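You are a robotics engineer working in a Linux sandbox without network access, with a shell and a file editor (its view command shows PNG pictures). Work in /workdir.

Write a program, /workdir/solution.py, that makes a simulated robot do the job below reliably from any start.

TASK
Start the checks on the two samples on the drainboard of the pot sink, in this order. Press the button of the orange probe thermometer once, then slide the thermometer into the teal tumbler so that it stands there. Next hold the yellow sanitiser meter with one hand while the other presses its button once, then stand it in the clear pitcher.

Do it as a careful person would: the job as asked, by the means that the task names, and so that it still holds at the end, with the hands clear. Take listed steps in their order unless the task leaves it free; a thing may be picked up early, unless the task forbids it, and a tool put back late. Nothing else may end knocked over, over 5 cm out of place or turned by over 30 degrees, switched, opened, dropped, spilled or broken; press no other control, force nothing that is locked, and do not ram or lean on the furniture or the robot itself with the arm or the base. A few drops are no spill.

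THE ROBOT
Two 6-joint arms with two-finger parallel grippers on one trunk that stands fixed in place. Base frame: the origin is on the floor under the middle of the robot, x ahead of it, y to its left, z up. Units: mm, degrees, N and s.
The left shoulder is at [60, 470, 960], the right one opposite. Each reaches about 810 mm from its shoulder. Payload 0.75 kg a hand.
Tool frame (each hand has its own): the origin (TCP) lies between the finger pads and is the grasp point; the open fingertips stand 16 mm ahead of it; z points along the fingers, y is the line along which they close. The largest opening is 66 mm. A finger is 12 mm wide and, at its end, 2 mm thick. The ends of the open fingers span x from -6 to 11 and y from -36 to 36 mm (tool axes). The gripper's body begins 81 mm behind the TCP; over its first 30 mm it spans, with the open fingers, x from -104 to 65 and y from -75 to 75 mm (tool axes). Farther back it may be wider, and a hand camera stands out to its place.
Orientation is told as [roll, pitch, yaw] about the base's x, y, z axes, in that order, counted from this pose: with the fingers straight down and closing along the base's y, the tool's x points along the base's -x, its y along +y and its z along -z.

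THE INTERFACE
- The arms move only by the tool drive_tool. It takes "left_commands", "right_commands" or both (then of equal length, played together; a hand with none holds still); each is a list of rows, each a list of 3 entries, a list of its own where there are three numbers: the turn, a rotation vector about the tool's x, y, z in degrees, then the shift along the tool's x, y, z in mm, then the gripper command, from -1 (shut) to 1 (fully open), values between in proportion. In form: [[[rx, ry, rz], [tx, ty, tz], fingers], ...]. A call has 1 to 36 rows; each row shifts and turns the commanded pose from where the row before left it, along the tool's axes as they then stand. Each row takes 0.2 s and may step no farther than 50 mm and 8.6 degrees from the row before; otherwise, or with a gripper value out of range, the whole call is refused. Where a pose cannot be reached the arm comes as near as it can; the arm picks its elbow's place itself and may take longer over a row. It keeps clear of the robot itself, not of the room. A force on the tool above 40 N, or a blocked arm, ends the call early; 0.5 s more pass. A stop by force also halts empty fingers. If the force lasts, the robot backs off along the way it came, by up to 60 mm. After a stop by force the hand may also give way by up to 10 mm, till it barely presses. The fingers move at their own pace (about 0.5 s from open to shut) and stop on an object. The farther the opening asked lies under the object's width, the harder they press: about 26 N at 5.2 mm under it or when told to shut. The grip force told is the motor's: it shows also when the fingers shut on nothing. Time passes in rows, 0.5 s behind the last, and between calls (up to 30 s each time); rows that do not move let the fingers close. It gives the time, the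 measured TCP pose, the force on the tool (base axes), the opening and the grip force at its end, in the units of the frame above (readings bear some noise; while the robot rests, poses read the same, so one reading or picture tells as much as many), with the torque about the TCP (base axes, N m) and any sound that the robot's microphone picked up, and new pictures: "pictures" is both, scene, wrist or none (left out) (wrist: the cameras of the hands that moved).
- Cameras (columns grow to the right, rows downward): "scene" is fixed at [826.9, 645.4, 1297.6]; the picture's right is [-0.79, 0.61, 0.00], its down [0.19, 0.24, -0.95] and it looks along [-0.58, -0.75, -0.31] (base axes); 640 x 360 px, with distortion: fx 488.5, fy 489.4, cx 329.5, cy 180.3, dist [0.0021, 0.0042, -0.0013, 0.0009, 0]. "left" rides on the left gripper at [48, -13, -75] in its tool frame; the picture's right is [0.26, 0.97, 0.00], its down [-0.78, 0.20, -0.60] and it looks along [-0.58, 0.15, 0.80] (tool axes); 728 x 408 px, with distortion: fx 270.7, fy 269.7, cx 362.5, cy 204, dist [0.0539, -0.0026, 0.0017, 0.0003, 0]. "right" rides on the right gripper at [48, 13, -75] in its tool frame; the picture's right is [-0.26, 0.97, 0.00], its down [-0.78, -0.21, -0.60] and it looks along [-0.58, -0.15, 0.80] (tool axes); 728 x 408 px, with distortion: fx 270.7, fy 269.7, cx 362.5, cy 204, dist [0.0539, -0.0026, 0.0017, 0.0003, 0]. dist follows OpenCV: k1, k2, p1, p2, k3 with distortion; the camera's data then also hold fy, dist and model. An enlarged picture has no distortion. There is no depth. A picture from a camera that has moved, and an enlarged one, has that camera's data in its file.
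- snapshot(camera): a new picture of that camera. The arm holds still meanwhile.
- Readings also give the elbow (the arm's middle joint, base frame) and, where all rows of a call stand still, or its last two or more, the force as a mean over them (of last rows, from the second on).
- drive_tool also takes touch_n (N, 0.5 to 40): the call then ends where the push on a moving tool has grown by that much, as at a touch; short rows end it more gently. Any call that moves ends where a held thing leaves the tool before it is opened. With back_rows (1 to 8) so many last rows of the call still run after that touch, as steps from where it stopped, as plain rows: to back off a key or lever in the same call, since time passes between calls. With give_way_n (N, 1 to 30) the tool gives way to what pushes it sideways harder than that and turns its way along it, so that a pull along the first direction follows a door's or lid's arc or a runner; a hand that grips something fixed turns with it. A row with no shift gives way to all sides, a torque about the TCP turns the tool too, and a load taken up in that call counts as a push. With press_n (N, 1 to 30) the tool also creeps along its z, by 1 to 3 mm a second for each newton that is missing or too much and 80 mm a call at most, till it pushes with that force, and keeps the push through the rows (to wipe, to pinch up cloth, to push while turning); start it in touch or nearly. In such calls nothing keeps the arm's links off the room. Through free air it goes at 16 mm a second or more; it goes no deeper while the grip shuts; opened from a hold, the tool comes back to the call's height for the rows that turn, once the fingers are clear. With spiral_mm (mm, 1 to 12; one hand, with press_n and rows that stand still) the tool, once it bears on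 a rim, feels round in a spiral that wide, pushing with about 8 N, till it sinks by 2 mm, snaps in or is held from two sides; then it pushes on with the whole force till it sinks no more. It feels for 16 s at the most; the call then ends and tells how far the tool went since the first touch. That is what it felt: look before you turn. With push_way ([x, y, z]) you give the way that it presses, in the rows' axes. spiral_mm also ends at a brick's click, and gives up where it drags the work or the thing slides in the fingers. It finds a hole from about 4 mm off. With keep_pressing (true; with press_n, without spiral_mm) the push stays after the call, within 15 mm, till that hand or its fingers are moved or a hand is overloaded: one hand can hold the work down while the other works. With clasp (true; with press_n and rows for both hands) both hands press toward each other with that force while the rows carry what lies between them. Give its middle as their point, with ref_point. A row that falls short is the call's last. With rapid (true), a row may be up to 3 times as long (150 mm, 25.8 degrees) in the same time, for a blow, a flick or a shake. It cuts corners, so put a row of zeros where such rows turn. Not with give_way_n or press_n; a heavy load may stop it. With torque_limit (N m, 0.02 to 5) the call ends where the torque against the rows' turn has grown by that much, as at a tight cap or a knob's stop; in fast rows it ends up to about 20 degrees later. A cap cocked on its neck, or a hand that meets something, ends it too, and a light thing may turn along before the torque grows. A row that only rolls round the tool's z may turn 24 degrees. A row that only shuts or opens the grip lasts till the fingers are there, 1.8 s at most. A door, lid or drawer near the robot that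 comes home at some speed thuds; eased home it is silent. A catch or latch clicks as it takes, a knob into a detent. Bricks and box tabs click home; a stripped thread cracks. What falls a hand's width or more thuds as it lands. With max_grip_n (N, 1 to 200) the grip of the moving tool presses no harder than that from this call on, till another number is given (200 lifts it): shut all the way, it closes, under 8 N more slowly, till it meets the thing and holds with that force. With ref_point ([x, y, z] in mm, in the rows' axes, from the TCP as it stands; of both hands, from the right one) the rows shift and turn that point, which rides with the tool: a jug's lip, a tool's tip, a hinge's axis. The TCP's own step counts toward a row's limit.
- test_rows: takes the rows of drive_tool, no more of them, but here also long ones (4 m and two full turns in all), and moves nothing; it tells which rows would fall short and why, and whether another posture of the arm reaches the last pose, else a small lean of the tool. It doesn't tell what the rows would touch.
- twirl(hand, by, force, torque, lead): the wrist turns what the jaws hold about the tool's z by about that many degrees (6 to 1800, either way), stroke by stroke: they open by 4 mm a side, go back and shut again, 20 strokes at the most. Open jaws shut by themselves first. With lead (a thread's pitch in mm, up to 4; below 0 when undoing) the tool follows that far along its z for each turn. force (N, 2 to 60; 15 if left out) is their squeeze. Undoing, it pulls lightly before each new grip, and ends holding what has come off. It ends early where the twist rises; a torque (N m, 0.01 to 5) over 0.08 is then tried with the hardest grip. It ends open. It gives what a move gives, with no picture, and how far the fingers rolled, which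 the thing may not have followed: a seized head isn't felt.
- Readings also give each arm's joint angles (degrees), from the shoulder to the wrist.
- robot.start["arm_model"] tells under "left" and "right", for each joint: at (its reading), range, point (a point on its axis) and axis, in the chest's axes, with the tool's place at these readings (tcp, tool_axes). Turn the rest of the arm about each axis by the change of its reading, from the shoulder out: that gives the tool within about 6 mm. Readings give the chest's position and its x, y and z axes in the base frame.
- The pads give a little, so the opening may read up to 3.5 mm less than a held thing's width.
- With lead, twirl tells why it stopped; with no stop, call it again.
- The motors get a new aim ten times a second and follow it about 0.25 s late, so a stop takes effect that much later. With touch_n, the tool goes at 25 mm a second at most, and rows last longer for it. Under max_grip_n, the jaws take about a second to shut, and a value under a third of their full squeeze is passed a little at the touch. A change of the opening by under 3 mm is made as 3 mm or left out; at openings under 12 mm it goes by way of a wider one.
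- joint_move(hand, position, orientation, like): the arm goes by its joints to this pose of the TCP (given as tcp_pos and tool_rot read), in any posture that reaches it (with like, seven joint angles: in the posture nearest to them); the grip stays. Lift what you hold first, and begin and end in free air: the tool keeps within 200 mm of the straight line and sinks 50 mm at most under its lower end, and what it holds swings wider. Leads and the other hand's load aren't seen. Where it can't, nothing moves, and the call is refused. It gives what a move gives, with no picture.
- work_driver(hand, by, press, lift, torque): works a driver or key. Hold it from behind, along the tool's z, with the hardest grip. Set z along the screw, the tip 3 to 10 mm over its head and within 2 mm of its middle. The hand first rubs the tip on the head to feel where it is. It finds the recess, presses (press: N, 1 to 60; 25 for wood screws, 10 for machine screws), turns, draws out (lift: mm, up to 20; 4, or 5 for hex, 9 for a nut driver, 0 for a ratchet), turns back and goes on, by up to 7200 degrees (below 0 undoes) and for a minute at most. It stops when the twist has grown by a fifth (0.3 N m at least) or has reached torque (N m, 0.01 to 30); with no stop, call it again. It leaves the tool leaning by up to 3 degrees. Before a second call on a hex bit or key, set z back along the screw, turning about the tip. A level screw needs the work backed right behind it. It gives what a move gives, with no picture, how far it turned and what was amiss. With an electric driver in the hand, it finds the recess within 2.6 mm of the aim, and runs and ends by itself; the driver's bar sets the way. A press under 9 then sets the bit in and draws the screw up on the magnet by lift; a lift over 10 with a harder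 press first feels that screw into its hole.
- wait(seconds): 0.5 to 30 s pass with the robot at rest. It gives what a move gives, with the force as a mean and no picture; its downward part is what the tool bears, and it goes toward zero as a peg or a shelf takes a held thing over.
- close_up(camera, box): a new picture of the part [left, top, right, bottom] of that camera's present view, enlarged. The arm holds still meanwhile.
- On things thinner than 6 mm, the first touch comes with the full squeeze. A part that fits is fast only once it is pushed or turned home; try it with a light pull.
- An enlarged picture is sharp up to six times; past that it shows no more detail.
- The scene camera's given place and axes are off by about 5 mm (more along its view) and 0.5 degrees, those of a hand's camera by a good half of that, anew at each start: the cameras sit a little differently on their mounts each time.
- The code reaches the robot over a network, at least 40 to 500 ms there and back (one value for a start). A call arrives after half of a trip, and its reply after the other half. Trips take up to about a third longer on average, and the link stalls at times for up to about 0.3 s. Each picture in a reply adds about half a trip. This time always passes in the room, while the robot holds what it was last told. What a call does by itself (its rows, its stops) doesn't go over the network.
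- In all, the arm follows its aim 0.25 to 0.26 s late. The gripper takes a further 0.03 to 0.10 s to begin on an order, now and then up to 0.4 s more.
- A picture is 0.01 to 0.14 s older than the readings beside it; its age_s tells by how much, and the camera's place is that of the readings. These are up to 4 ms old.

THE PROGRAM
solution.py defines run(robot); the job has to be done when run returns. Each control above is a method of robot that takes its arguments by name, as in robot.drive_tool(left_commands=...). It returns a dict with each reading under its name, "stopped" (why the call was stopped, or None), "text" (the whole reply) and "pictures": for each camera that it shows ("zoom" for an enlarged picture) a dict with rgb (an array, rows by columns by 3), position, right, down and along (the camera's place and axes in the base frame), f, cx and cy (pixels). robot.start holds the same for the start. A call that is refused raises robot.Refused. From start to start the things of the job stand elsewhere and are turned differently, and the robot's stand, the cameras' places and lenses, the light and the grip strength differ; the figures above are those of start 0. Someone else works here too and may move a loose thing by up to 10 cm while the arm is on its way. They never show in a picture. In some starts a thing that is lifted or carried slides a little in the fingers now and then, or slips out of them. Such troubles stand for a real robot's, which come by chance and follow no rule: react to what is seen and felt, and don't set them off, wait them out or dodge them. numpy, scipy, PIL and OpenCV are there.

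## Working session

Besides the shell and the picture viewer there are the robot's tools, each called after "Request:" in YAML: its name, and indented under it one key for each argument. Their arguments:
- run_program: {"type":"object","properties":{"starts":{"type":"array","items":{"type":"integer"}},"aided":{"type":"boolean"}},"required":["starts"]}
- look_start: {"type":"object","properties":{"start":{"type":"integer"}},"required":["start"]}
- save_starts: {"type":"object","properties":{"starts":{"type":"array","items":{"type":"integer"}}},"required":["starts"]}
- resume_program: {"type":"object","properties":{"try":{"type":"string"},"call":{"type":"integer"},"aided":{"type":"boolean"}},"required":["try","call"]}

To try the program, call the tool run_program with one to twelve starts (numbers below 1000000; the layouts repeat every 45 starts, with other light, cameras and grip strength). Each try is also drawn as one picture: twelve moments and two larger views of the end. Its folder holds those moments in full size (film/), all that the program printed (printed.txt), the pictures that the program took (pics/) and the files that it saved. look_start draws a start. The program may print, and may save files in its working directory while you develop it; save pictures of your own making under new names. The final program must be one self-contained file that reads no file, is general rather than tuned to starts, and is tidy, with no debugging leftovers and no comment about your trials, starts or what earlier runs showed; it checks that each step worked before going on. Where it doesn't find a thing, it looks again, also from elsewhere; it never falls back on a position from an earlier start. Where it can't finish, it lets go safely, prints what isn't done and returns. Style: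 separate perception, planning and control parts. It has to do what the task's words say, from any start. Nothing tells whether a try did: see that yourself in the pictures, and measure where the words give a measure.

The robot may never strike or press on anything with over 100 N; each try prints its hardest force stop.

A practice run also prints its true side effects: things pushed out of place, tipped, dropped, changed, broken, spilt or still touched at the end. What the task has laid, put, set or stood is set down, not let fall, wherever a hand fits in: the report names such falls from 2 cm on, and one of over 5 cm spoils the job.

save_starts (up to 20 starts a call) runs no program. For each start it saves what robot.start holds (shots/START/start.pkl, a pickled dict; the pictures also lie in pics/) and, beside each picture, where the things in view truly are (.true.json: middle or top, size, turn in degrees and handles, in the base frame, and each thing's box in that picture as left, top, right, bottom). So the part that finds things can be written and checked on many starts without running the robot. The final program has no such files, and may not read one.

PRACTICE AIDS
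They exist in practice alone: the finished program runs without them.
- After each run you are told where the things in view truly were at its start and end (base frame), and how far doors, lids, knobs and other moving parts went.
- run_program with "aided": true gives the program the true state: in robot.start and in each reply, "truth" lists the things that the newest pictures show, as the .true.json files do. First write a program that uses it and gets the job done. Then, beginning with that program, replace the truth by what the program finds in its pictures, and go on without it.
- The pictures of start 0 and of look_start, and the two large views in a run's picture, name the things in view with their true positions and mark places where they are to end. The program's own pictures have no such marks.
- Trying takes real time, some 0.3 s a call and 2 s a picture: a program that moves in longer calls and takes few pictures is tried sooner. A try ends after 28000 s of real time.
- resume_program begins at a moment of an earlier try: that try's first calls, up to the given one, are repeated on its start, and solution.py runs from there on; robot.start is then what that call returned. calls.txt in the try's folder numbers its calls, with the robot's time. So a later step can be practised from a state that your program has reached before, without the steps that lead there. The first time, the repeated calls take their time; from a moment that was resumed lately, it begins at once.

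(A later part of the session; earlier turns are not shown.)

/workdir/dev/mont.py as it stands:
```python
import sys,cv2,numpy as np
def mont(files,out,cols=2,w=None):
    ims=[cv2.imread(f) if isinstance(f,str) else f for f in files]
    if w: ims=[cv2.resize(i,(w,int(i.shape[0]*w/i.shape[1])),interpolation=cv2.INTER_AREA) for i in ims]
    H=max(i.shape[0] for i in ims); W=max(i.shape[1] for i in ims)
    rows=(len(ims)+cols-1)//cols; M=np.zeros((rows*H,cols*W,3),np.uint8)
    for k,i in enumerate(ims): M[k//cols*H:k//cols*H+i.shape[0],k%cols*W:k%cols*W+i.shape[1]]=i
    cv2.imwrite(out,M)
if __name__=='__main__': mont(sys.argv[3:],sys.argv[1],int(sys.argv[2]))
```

```bash
cd /workdir; ls; ls dev dev/src runs; cat dev/src/a_model.py
```

```text
dev
pics
runs
shots
solution.py
start0
dev:
D.pkl
e1.py
e2.py
e3.py
e4.py
m.png
m2.png
mont.py
scenes0.png
scenes1.png
scenes2.png
src
summ.py
t1.py
t10.py
t11.py
t2.py
t3.py
t4.py
t5.py
t6.py
t7.py
t8.py
t9.py
v1.py
xlib.py

dev/src:
a_model.py
b_see.py

runs:
003_start4
004_start4
005_start10
006_start10
007_start10
"""Start the checks on the two samples on the drainboard.

The thermometer's button is pressed and the thermometer is stood in the tumbler. Then one hand
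holds the meter up while the other presses its button, and the meter is stood in the pitcher.

Parts: models, perception, planning, control, job. Units are mm and degrees. A pose is a 4 x 4
matrix in the base frame; most geometric functions also take stacks of poses.
"""
from dataclasses import dataclass
from functools import cached_property
from itertools import product

import cv2
import numpy as np
from scipy.spatial.transform import Rotation

# ======================================================================================
# Models: geometry, the robot and the things
# ======================================================================================

X, Y, Z = 0, 1, 2
UP = np.array([0.0, 0.0, 1.0])


def pose(axes=None, origin=(0, 0, 0)):
    axes, origin = np.eye(3) if axes is None else np.asarray(axes), np.asarray(origin, float)
    T = np.zeros(np.broadcast_shapes(axes.shape[:-2], origin.shape[:-1]) + (4, 4))
    T[..., :3, :3], T[..., :3, 3], T[..., 3, 3] = axes, origin, 1
    return T


def shift(x=0, y=0, z=0):
    return pose(origin=np.stack(np.broadcast_arrays(x, y, z), -1))


def turn(axis, degrees):
    angle = np.radians(degrees)
    i, j = (axis + 1) % 3, (axis + 2) % 3
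    T = np.tile(np.eye(4), np.shape(angle) + (1, 1))
    T[..., i, i] = T[..., j, j] = np.cos(angle)
    T[..., j, i], T[..., i, j] = np.sin(angle), -np.sin(angle)
    return T


def inverse(T):
    axes = np.swapaxes(T[..., :3, :3], -1, -2)
    return pose(axes, -(axes @ T[..., :3, 3:])[..., 0])


def carry(T, points):
    """Points given in the frame T, in the frame that T is given in."""
    return np.asarray(points, float) @ np.swapaxes(T[..., :3, :3], -1, -2) + T[..., None, :3, 3]


def place(T, point=(0, 0, 0)):
    return carry(T, [point])[..., 0, :]


def nudge(T, step):
    """T shifted by step[:3] and turned by the rotation vector step[3:], in its own axes."""
    return T @ pose(Rotation.from_rotvec(step[3:], degrees=True).as_matrix(), step[:3])


def offset(A, B):
    """The step that nudges A into B."""
    T = inverse(A) @ B
    return np.r_[T[:3, 3], Rotation.from_matrix(T[:3, :3]).as_rotvec(degrees=True)]


def length(vectors):
    return np.linalg.norm(vectors, axis=-1)


def grid(*axes):
    """Every combination of the given values, as one flat array for each axis."""
    return [a.ravel().astype(float) for a in np.meshgrid(*axes, indexing="ij")]


def ring(radius, z, x=0.0, count=24):
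    angle = np.linspace(0, 2 * np.pi, count, endpoint=False)
    return np.c_[x + radius * np.cos(angle), radius * np.sin(angle), np.full(count, z)]


def jacobian(function, size, step=0.02):
    return np.stack([(function(e) - function(-e)) / (2 * step) for e in np.eye(size) * step], -1)


# --- The robot ---

SIDE = {"left": 1, "right": -1}
OTHER = {"left": "right", "right": "left"}
UPPER_ARM, FOREARM, HAND_LENGTH = (60.0, 0.0, 300.0), 300.0, 200.0
MAX_OPENING = 66.0
FINGERTIP = (3.7, 0.0, 16.0)


def shoulder(hand):
    return np.array([60.0, 470.0 * SIDE[hand], 960.0])


def arm_frames(hand, q):
    """The frames of the elbow and the tool at the joint angles q."""
    q, side = np.asarray(q, float), SIDE[hand]
    elbow = (shift(*shoulder(hand)) @ turn(Z, -side * q[..., 0]) @ turn(Y, q[..., 1])
             @ shift(*UPPER_ARM) @ turn(Y, q[..., 2]))
    tool = (elbow @ shift(z=FOREARM) @ turn(Z, -side * q[..., 3]) @ turn(Y, q[..., 4])
            @ turn(Z, -side * q[..., 5]) @ shift(z=HAND_LENGTH))
    return elbow, tool


def tool_pose(hand, q):
    return arm_frames(hand, q)[1]


def joint_angles(hand, tool):
    """The joint angles for a tool pose, with elbow up and wrist bent down; NaN out of reach."""
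    wrist = place(tool, (0, 0, -HAND_LENGTH)) - shoulder(hand)
    upper, crook = length(UPPER_ARM), np.arctan2(UPPER_ARM[X], UPPER_ARM[Z])
    cosine = (length(wrist) ** 2 - upper ** 2 - FOREARM ** 2) / (2 * upper * FOREARM)
    bend = np.arccos(np.where(abs(cosine) <= 1, cosine, np.nan))
    heading = np.arctan2(wrist[..., Y], wrist[..., X])
    lean = (np.arctan2(length(wrist[..., :2]), wrist[..., Z])
            - np.arctan2(FOREARM * np.sin(bend), upper + FOREARM * np.cos(bend)))
    M = turn(Y, -np.degrees(lean + bend)) @ turn(Z, -np.degrees(heading)) @ tool
    side = SIDE[hand]
    return np.degrees(np.stack([
        -side * heading, lean - crook, bend + crook,
        -side * np.arctan2(M[..., 1, 2], M[..., 0, 2]), np.arccos(np.clip(M[..., 2, 2], -1, 1)),
        -side * np.arctan2(M[..., 2, 1], -M[..., 2, 0])], -1))


def camera_mount(hand):
    """A hand's camera in its tool frame, as built: axes right, down, along."""
    side = SIDE[hand]
    axes = np.array([[0.256 * side, 0.967, 0.0], [-0.776, 0.206 * side, -0.596],
                     [-0.577, 0.153 * side, 0.803]]).T
    return pose(Rotation.from_matrix(axes).as_matrix(), (48.3, -13.0 * side, -75.0))


def finger_balls(opening):
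    """Balls (x, y, z, radius) that cover the fingers."""
    finger = [(3.5, 1, 12, 4), (3, 2, 4, 7), (1, 5, -8, 11), (0, 10, -24, 16), (-14, 12, -40, 14),
              (16, 12, -36, 14), (0, 12, -60, 21)]
    return np.array([(x, s * (opening / 2 + y), z, r) for s in (-1, 1) for x, y, z, r in finger])


def body_balls(hand):
    """Balls that cover the gripper's rail, its two camera housings and the wrist."""
    side = SIDE[hand]
    rail = [(x, y, -92, 20) for x in (-13, 13) for y in (-59, -30, 0, 30, 59)]
    housing = [(x, y, z, 23) for x, z in ((-94, -104), (-68, -117)) for y in (-10, 10)]
    camera = [(55, -13 * side, -86, 14), (37, -13 * side, -92, 12)]
    wrist = [(-42, 0, -120, 18), (0, 0, -125, 35), (0, 0, -162, 34), (0, 0, -200, 36)]
    return np.array(rail + housing + camera + wrist, float)


def arm_balls(hand, q, opening):
    """Centres and radii of balls that cover the whole arm: fingers, gripper, links."""
    elbow, tool = arm_frames(hand, q)
    gripper = np.r_[finger_balls(opening), body_balls(hand)]
    forearm = carry(elbow, [(0, 0, z) for z in range(0, 261, 43)])
    base = shoulder(hand)
    upper = base + (place(elbow) - base)[..., None, :] * np.linspace(0.1, 0.85, 5)[:, None]
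    centres = np.concatenate([carry(tool, gripper[:, :3]), forearm, upper], -2)
    return centres, np.r_[gripper[:, 3], [36] * 7, [48] * 5]


FINGER_BALL_COUNT = len(finger_balls(0))


def finger_hulls(opening):
    """Sets of points whose convex hulls just contain the fingers."""
    blade = [(16.5, -2.5, 10, 1.5), (-21, -18, 16, 17)]
    root = [(-20, -18, 16, 17), (-29, -24, 28, 22), (-72, -28, 24, 26)]
    return [np.array([(x, s * (opening / 2 + y), z) for z, low, high, outer in sections
                      for x in (low, high) for y in (-0.5, outer)])
            for s in (-1, 1) for sections in (blade, root)]


def finger_outlines(hand):
    """The outlines of the open fingertips as the hand's camera sees them, in the tool frame."""
    near = [(11.9, -49.1, -8), (9.0, -33.3, 16), (-1.4, -33.2, 16), (-14.4, -36.9, -16)]
    far = [(-14.5, 36.5, -20), (-1.5, 32.8, 16), (8.7, 32.8, 16), (13.3, 44.8, -8)]
    return (np.array([near, far]) * (1, SIDE[hand], 1))[:, ::SIDE[hand]]


# --- The things ---

BOARD_Z = 893.0

# An instrument's frame lies in the middle of its body: x runs from the probe to the button's
# end, z out of the face with the button and the display.
BODY = np.array([60.0, 19.0, 11.0])
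KEY_TOP = (35.0, 0.0, 23.0)
DISPLAY_X = -25.0

# A vessel's frame lies in the middle of its foot, z up; the pitcher's handle is on its x.
VESSEL_FLOOR = 4.0
HANDLE = np.array([(64, 0, 143), (90, 0, 143), (109, 0, 132), (119, 0, 112), (121, 0, 85),
                   (115, 0, 57), (99, 0, 33), (80, 0, 24), (60, 0, 22)], float)


@dataclass(frozen=True)
class Shape:
    """A convex part. colour is 1 where it has the thing's colour, -1 where it is a patch
    without that colour, and 0 where it only hides other outlines."""
    points: np.ndarray
    colour: int
    samples: int


@dataclass(frozen=True)
class Instrument:
    name: str
    colour: str
    tip_x: float
    probe_radius: float

    @cached_property
    def shapes(self):
        a, b = np.radians(grid(range(0, 91, 18), range(0, 91, 18)))
        corner = BODY - (8, 8, 8.3) + 8 * np.c_[np.cos(a) * np.cos(b), np.sin(a) * np.cos(b), np.sin(b)]
        body = np.concatenate([corner * signs for signs in product((-1, 1), repeat=3)])
        x, top = KEY_TOP[X], KEY_TOP[Z]
        bezel = np.r_[ring(10.4, 11, x), ring(10.4, 15.2, x)]
        key = np.r_[ring(7.7, 12, x), ring(7.7, top - 1.8, x), ring(6.2, top - 0.3, x)]
        display = np.c_[tuple(grid((DISPLAY_X - 10.3, DISPLAY_X + 10.3), (-17, 17), (10.5, 12.4)))]
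        radius = self.probe_radius + 1
        probe = np.r_[ring(radius, -BODY[X] + 1), ring(radius, self.tip_x)][:, ::-1]
        return [Shape(body, 1, 120), Shape(bezel, -1, 30), Shape(key, -1, 24),
                Shape(display, -1, 40), Shape(probe, 0, 0)]

    @cached_property
    def balls(self):
        body = [(x, y, 0, 13) for x in (-49, -25, 0, 25, 49) for y in (-8, 8)]
        radius = self.probe_radius + 1
        probe = [(x, 0, 0, radius) for x in np.linspace(self.tip_x + radius, -70, 7)]
        return np.array(body + probe + [(KEY_TOP[X], 0, 15, 9)], float)


@dataclass(frozen=True)
class Vessel:
    name: str
    colour: str
    radius: float
    height: float
    coloured: tuple

    @cached_property
    def shapes(self):
        return [Shape(np.concatenate([ring(r, z, count=36) for r, z in self.coloured]), 1, 100)]


THERMOMETER = Instrument("thermometer", "orange", tip_x=-175.0, probe_radius=2.0)
METER = Instrument("meter", "yellow", tip_x=-183.0, probe_radius=6.5)
TUMBLER = Vessel("tumbler", "teal", radius=38.0, height=125.0, coloured=((28.5, 1), (38, 125)))
PITCHER = Vessel("pitcher", "pink", radius=64.0, height=167.0, coloured=((51, 4), (54, 54)))
THINGS = (THERMOMETER, METER, TUMBLER, PITCHER)
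```

```bash
cd /workdir; cat dev/src/b_see.py; cat dev/t11.py
```

```text
# ======================================================================================
# Perception
# ======================================================================================

SEARCH_AREA = np.array([(180.0, -620.0), (820.0, 520.0)])
COLOUR_LEVEL = {"orange": 35.0, "yellow": 35.0, "teal": 10.0, "pink": 2.2}


class View:
    """A picture with its lens, its camera's pose and a mask of what the robot hides."""

    def __init__(self, picture, camera_pose):
        self.rgb, self.pose = picture["rgb"], camera_pose
        self.focal = np.array([picture["f"], picture.get("fy", picture["f"])])
        self.centre = np.array([picture["cx"], picture["cy"]])
        self.distortion = np.array(picture.get("dist", np.zeros(5)), float)
        self.size = np.array(self.rgb.shape[1::-1])
        self.hidden = np.zeros(self.rgb.shape[:2], np.uint8)
        self._colours = {}

    def depth(self, points):
        return (points - place(self.pose)) @ self.pose[:3, Z]

    def scale(self, point):
        """Pixels per mm at a point."""
        return self.focal[0] / max(self.depth(point), 20.0)

    def pixels(self, points):
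        local = (points - place(self.pose)) @ self.pose[:3, :3]
        depth = np.maximum(local[..., Z], 1.0)
        x, y = local[..., X] / depth, local[..., Y] / depth
        k1, k2, p1, p2, _ = self.distortion
        r2 = np.minimum(x * x + y * y, 4.0)
        radial = 1 + k1 * r2 + k2 * r2 * r2
        return np.stack([x * radial + 2 * p1 * x * y + p2 * (r2 + 2 * x * x),
                         y * radial + 2 * p2 * x * y + p1 * (r2 + 2 * y * y)], -1) * self.focal + self.centre

    def rays(self, pixels):
        plain = (np.asarray(pixels, float).reshape(-1, 1, 2) - self.centre) / self.focal
        plain = cv2.undistortPoints(plain, np.eye(3), self.distortion).reshape(-1, 2)
        return np.c_[plain, np.ones(len(plain))] @ self.pose[:3, :3].T

    def on_level(self, pixels, z):
        """Where the rays through the pixels meet the height z (far off if they never do)."""
        rays, origin = self.rays(pixels), place(self.pose)
        return origin + rays * ((z - origin[Z]) / np.minimum(rays[:, Z], -1e-3))[:, None]

    def sample(self, image, pixels):
        flat = np.asarray(pixels, np.float32).reshape(-1, 2)
        padded = np.resize(flat, (len(flat) // 1000 + 1, 1000, 2))
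        values = cv2.remap(image, padded, None, cv2.INTER_LINEAR, borderMode=cv2.BORDER_REPLICATE)
        return values.ravel()[:len(flat)].reshape(np.shape(pixels)[:-1])

    def shows(self, pixels):
        framed = ((pixels > 2) & (pixels < self.size - 3)).all(-1)
        return framed & (self.sample(self.hidden, pixels) == 0)

    def paint(self, mask, points, value=1):
        corners = np.clip(self.pixels(points), -4000, 4000).astype(np.float32)
        cv2.fillConvexPoly(mask, np.round(cv2.convexHull(corners) * 8).astype(np.int32), value, shift=3)

    def hide_hull(self, points):
        if self.depth(points).max() > 10:
            self.paint(self.hidden, points)

    def hide_balls(self, centres, radii):
        rim = ring(1, 0, count=12) @ self.pose[:3, :3].T
        for centre, radius in zip(centres, radii):
            if self.depth(centre) > radius:
                self.hide_hull(centre + rim * radius)

    @cached_property
    def balanced(self):
        """The picture with its colour cast taken out; the steel around is taken as grey."""
        image = cv2.GaussianBlur(self.rgb.astype(np.float32), (0, 0), 0.8)
        some = image[::4, ::4].reshape(-1, 3)
        tint = some / (some.mean(1, keepdims=True) + 1e-3)
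        greyish = (some.mean(1) > 50) & (some.max(1) < 248) & (abs(tint - 1).max(1) < 0.2)
        return image / np.median(tint[greyish], 0) if greyish.sum() > 50 else image

    @cached_property
    def lightness(self):
        return np.log(self.balanced.max(2) + 20)

    def colour(self, name):
        """How strong a colour is at each pixel, and a mask of the pixels that have it."""
        if name not in self._colours:
            image = cv2.GaussianBlur(self.balanced, (0, 0), 1.2) if name == "pink" else self.balanced
            r, g, b = cv2.split(image)
            if name == "orange":
                strength = r - g
                member = (strength > 0.25 * r) & (abs(g - b) < 0.6 * strength)
            elif name == "yellow":
                strength = np.minimum(r, 1.15 * g) - b
                member = (strength > 0.3 * g) & (r > 0.9 * g) & (g - b > r - g)
            elif name == "teal":
                strength = np.minimum(g - r, 0.3 * g)
                member = (strength > 0.15 * g) & (b > r + 0.3 * strength) & (b < g + 0.4 * strength)
            else:
                tint = 100 * np.minimum((r + b) / 2 - g, 2.5 * (b - g)) / (g + 20)
                member = (tint < 20) & (r < 1.45 * g) & (g > 45)
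                strength = np.clip(tint, 0, 5) * member
            self._colours[name] = strength, (member & (strength > COLOUR_LEVEL[name])).astype(np.uint8)
        return self._colours[name]


@dataclass
class Sighting:
    """A thing's pose as one picture shows it; the covariance is in the thing's own axes."""
    pose: np.ndarray
    covariance: np.ndarray
    quality: float


# --- Fitting a model's outlines to the edges in a picture ---

def outline(view, thing, T):
    """Model points on the thing's colour edges, and normals that point out of the colour."""
    images = [view.pixels(carry(T, s.points)).astype(np.float32) for s in thing.shapes]
    orders = [cv2.convexHull(image, returnPoints=False).ravel() for image in images]
    hulls = [image[order] for image, order in zip(images, orders)]
    face_shown = place(inverse(T), place(view.pose))[Z] > BODY[Z] + 5
    points, normals = [], []
    for index, (shape, order, hull) in enumerate(zip(thing.shapes, orders, hulls)):
        if shape.colour == 0 or (shape.colour < 0 and not face_shown):
            continue
        sides = np.roll(hull, -1, 0) - hull
        ends = np.cumsum(length(sides) + 1e-6)
        along = np.linspace(0, ends[-1], shape.samples, endpoint=False)
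        side = np.searchsorted(ends, along, side="right")
        share = (1 - (ends[side] - along) / (length(sides[side]) + 1e-6))[:, None]
        pixels = hull[side] + share * sides[side]
        keep = np.ones(len(pixels), bool)
        for other, other_hull in enumerate(hulls):
            if other != index:
                inside = np.array([cv2.pointPolygonTest(other_hull, (float(u), float(v)), True)
                                   for u, v in pixels])
                keep &= inside > 2.5 if other == 0 else inside < -1.5
        corners = shape.points[order]
        points.append((corners[side] * (1 - share) + np.roll(corners, -1, 0)[side] * share)[keep])
        normal = sides[side][:, ::-1] * (1, -1) * shape.colour
        normals.append((normal / (length(normal)[:, None] + 1e-6))[keep])
    return np.concatenate(points), np.concatenate(normals)


def find_edges(view, image, pixels, normals, reach):
    """The place and size of the steepest fall of the image along each normal, within reach."""
    steps = np.arange(-np.ceil(reach) - 1.5, np.ceil(reach) + 1.6, 0.5)
    values = view.sample(image, pixels[:, None] + steps[:, None] * normals[:, None])
    fall, steps = values[:, :-6] - values[:, 6:], steps[3:-3]
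    best = np.clip((fall * (1 - 0.3 * (steps / steps[-1]) ** 2)).argmax(1), 1, len(steps) - 2)
    before, peak, after = (fall[np.arange(len(fall)), best + k] for k in (-1, 0, 1))
    fraction = np.clip((before - after) / np.minimum(before - 2 * peak + after, -1e-6), -2, 2) / 4
    return pixels + (steps[best] + fraction)[:, None] * normals, peak


def robust_step(misses, slopes, tolerance, prior_miss, prior_spread):
    """One reweighted least-squares step, and the information matrix that goes with it."""
    weights = 1 / (1 + (misses / tolerance) ** 2) / (3 * max(tolerance, 0.5)) ** 2
    information = slopes.T * weights @ slopes + np.diag(1 / prior_spread ** 2)
    pull = slopes.T @ (weights * misses) + prior_miss / prior_spread ** 2
    return -np.linalg.solve(information, pull), information


def overlap(view, thing, T):
    """How well the model's coloured area and the picture's agree, from 0 to 1."""
    member = view.colour(thing.colour)[1] > 0
    model = np.zeros_like(view.hidden)
    view.paint(model, carry(T, thing.shapes[0].points))
    margin = 2 * int(5 * view.scale(place(T))) + 3
    near = cv2.dilate(model, np.ones((margin, margin), np.uint8)) > 0
    if place(inverse(T), place(view.pose))[Z] > BODY[Z]:
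        for shape in thing.shapes:
            if shape.colour < 0:
                view.paint(model, carry(T, shape.points), 0)
    known = near & (member | (view.hidden == 0))
    return (known & member & (model > 0)).sum() / max((known & (member | (model > 0))).sum(), 1)


def fit_pose(view, thing, start, spread):
    """Refine a pose, known to within spread, on the picture's colour edges."""
    strength, member = view.colour(thing.colour)
    T, scale = start, view.scale(place(start))
    blur = 2.0 if thing is PITCHER else 1.0
    for reach in (10, 7, 4, 3, 2, 2):
        points, normals = outline(view, thing, T)
        pixels = view.pixels(carry(T, points))
        shown = view.shows(pixels) & view.shows(pixels + 2 * normals)
        if shown.sum() < 25:
            return None
        points, normals, pixels = points[shown], normals[shown], pixels[shown]
        edges, fall = find_edges(view, strength, pixels, normals, max(3, blur * reach * scale))
        good = fall > max(0.25 * np.percentile(fall, 80), 0.2 * COLOUR_LEVEL[thing.colour])
        good &= view.shows(edges + 2 * normals)
        if good.sum() < 20:
            return None
        tolerance = blur * max(0.5, reach * scale / 5)

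        def misses(step):
            return ((view.pixels(carry(nudge(T, step), points[good])) - edges[good]) * normals[good]).sum(1)

        for _ in range(2):
            step, information = robust_step(misses(np.zeros(6)), jacobian(misses, 6), tolerance,
                                            offset(start, T), spread)
            T = nudge(T, step)
    support = (abs(misses(np.zeros(6))) < 2.5 * tolerance).sum() / len(points)
    return Sighting(T, np.linalg.inv(information) + model_doubt(view, thing, T),
                    support * overlap(view, thing, T))


def model_doubt(view, thing, T):
    """The part of a fit's covariance that comes from the model and not from the pixels."""
    sight = place(inverse(T), place(view.pose))
    range_share, across, angle = {PITCHER: (0.06, 2.5, 8.0), TUMBLER: (0.02, 1.0, 2.5)}.get(
        thing, (0.008, 0.5, 1.2))
    covariance = np.diag(np.repeat([across, angle], 3) ** 2)
    covariance[:3, :3] += np.outer(sight, sight) * range_share ** 2
    return covariance


def fit_camera_shift(view, hand):
    """How far a hand's camera sits off its given mount, from the outline of the open fingers.
    The view's pose is that mount in the tool frame."""
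    lines = finger_outlines(hand)
    share = np.linspace(0.12, 0.88, 8)[:, None, None, None]
    points = (lines[:, :-1] + share * np.diff(lines, axis=1)).reshape(-1, 3)
    ahead = (lines[:, :-1] + (share + 0.02) * np.diff(lines, axis=1)).reshape(-1, 3)
    normals = (view.pixels(ahead) - view.pixels(points))[:, ::-1] * (1, -1)
    normals /= length(normals)[:, None]
    moved = np.zeros(3)
    for reach in (24, 16, 10, 6, 3, 3):
        edges, fall = find_edges(view, -view.lightness, view.pixels(points - moved), normals, reach)
        good = fall > 0.25

        def misses(step):
            return ((view.pixels(points[good] - moved - step) - edges[good]) * normals[good]).sum(1)

        for _ in range(3):
            moved = moved + robust_step(misses(np.zeros(3)), jacobian(misses, 3), reach / 5,
                                        moved, np.full(3, 20.0))[0]
    return moved, (abs(misses(np.zeros(3))) < 1).sum() / len(points)


# --- Searching ---

def coloured_at(view, thing, poses, points):
    """For each pose, the share of the model points that show the thing's colour; a hidden
    point counts half."""
    pixels = view.pixels(carry(poses, points))
    framed = ((pixels > 0) & (pixels < view.size - 1)).all(-1)
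    member = view.sample(view.colour(thing.colour)[1], pixels) * framed
    return np.where((member == 0) & ~view.shows(pixels), 0.5, member).mean(-1)


def likeness(view, thing, poses, pixels):
    """A quick score for each pose: does the model explain these coloured pixels, and no more?"""
    if isinstance(thing, Vessel):
        (low_radius, low), (high_radius, high) = thing.coloured
        levels = np.linspace(low, high, 5)
        radii = np.linspace(low_radius, high_radius, 5)
        spots = np.array([view.on_level(pixels, BOARD_Z + z)[:, :2] for z in levels])
        apart = length(spots - place(poses)[:, None, None, :2])
        explained = (apart < radii[:, None] + 3).any(1).mean(-1)
        points = np.concatenate([ring(0.8 * r, z, count=8) for r, z in zip(radii, levels)])
        return explained + coloured_at(view, thing, poses, points)
    back = inverse(poses)
    origin = place(back, place(view.pose))[:, None]
    rays = view.rays(pixels) @ np.swapaxes(back[:, :3, :3], 1, 2) + 1e-9
    ends = np.stack([(-BODY - origin) / rays, (BODY - origin) / rays])
    explained = (ends.min(0).max(-1) < ends.max(0).min(-1)).mean(-1)
    plain = [(x, y, 9) for x in (-52, -42, -8, 4, 16, 53) for y in (-11, 0, 11)]
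    patches = [(DISPLAY_X + x, y, 12) for x in (-5, 5) for y in (-9, 9)] + [KEY_TOP, (35, 0, 17)] * 2
    patched = np.where(origin[:, 0, Z] > BODY[Z] + 5, 1 - coloured_at(view, thing, poses, patches), 0.4)
    return explained + coloured_at(view, thing, poses, plain) + 0.5 * patched


def coloured_pixels(view, thing, around, radius):
    """A sample of the clearly coloured pixels whose rays pass near a point."""
    strength, member = view.colour(thing.colour)
    pixels = np.argwhere(member)[:, ::-1]
    if len(pixels) < 20:
        return None
    pixels = pixels[::len(pixels) // 3000 + 1]
    rays = view.rays(pixels)
    pixels = pixels[length(np.cross(rays / length(rays)[:, None], around - place(view.pose))) < radius]
    if len(pixels) < 20:
        return None
    values = strength[pixels[:, 1], pixels[:, 0]]
    pixels = pixels[values > 0.45 * np.percentile(values, 90)]
    return pixels[np.linspace(0, len(pixels) - 1, 90).astype(int)]


def best_fit(view, thing, poses, spread, tries=3):
    """Fit from the most promising of the given poses and return the best sighting, if any."""
    pixels = coloured_pixels(view, thing, place(poses).mean(0), 100)
    if pixels is None:
        return None
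    scores, sightings = likeness(view, thing, poses, pixels), []
    probes = np.array([(-60, 0, 0), (60, 0, 0), (0, 0, 25)]) * isinstance(thing, Instrument)
    for _ in range(tries):
        start = poses[scores.argmax()]
        sightings.append(fit_pose(view, thing, start, spread))
        if sightings[-1] and sightings[-1].quality > 0.8:
            break
        scores[length(carry(poses, probes) - carry(start, probes)).max(-1) < 20] = -1
    best = max(filter(None, sightings), key=lambda s: s.quality, default=None)
    return best if best and best.quality > (0.3 if thing is PITCHER else 0.45) else None


def resting_poses(thing, point):
    """Poses in which a thing may rest on the board near a point."""
    if isinstance(thing, Vessel):
        x, y = grid(range(-48, 49, 6), range(-48, 49, 6))
        return shift(point[X] + x, point[Y] + y, BOARD_Z)
    yaw, x, y = grid(range(0, 360, 10), range(-48, 49, 8), range(-16, 17, 8))
    return shift(point[X], point[Y], BOARD_Z + BODY[Z]) @ turn(Z, yaw) @ shift(x, y)


def find_on_board(view, thing):
    """Search the whole picture for a thing that rests on the board."""
    count, _, stats, centres = cv2.connectedComponentsWithStats(view.colour(thing.colour)[1])
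    height = np.mean([z for _, z in thing.coloured]) if isinstance(thing, Vessel) else 16
    spread = np.array([30, 30, 20, 5, 5, 20 if isinstance(thing, Instrument) else 1], float)
    seeds, best = [], None
    for blob in 1 + np.argsort(-stats[1:, cv2.CC_STAT_AREA])[:12]:
        point = view.on_level(centres[blob], BOARD_Z + height)[0]
        area = stats[blob, cv2.CC_STAT_AREA] / view.scale(point) ** 2
        in_area = ((point[:2] > SEARCH_AREA[0]) & (point[:2] < SEARCH_AREA[1])).all()
        if not in_area or not 400 < area < 30000 or any(length(point - s) < 45 for s in seeds):
            continue
        seeds.append(point)
        found = best_fit(view, thing, resting_poses(thing, point), spread)
        if found and (best is None or found.quality > best.quality):
            best = found
        if len(seeds) == 4 or (best and best.quality > 0.75):
            break
    return best


import sys,pickle,json,time; sys.path.insert(0,'dev')
exec(open('dev/src/a_model.py').read()+open('dev/src/b_see.py').read())
from mont import mont
np.set_printoptions(precision=1,suppress=True,linewidth=200)
def given(c): return pose(Rotation.from_matrix(np.c_[c['right'],c['down'],c['along']]).as_matrix(),c['position'])
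def truth_poses(ts):
    T={t['name']:t for t in ts}; o={}
    for th,n,k in ((THERMOMETER,'probe thermometer',57.5),(METER,'sanitiser meter',61.5)):
        if n in T and n+' on key' in T:
            d=np.subtract(T[n+' on key']['centre'],T[n]['centre']); o[th]=shift(*T[n]['centre'])@turn(Z,np.degrees(np.arctan2(d[1],d[0])))@shift(k)
    if 'tumbler' in T: o[TUMBLER]=shift(*T['tumbler']['centre'][:2],BOARD_Z)
    if 'pitcher' in T: o[PITCHER]=shift(*T['pitcher']['centre'][:2],BOARD_Z)@turn(Z,T['pitcher']['yaw'])@shift(-32)
    return o
def start_truth(s): return truth_poses(sum((json.load(open(f'shots/{s}/pics/000_{c}.true.json'))['things'] for c in ('scene','left','right')),[]))
if __name__=='__main__':
  for s in range(35):
    d=pickle.load(open(f'shots/{s}/start.pkl','rb')); TR=start_truth(s); c=d['pictures']['scene']; v=View(c,given(c)); t0=time.time()
    for h in SIDE:
        C,r=arm_balls(h,np.delete(d[h+'_joint angles'],2),66); v.hide_balls(C,r+4)
    print(s,end=' ')
    for th in (TUMBLER,PITCHER,THERMOMETER,METER):
        g=find_on_board(v,th)
        if g and th is TUMBLER: v.hide_hull(carry(g.pose,th.shapes[0].points))
        if not g: print(f'| {th.name[:4]} NONE',end=' '); continue
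        e=(place(g.pose)-place(TR[th])) if th in TR else np.zeros(3)
        print(f'| {th.name[:4]} {g.quality:.2f}',*e.round().astype(int),f'y{offset(TR[th],g.pose)[5]:.0f}' if isinstance(th,Instrument) else '',end=' ')
    print(round(time.time()-t0,1),[(round(fit_camera_shift(View(d['pictures'][h],camera_mount(h)),h)[1],1)).item() for h in SIDE])
```

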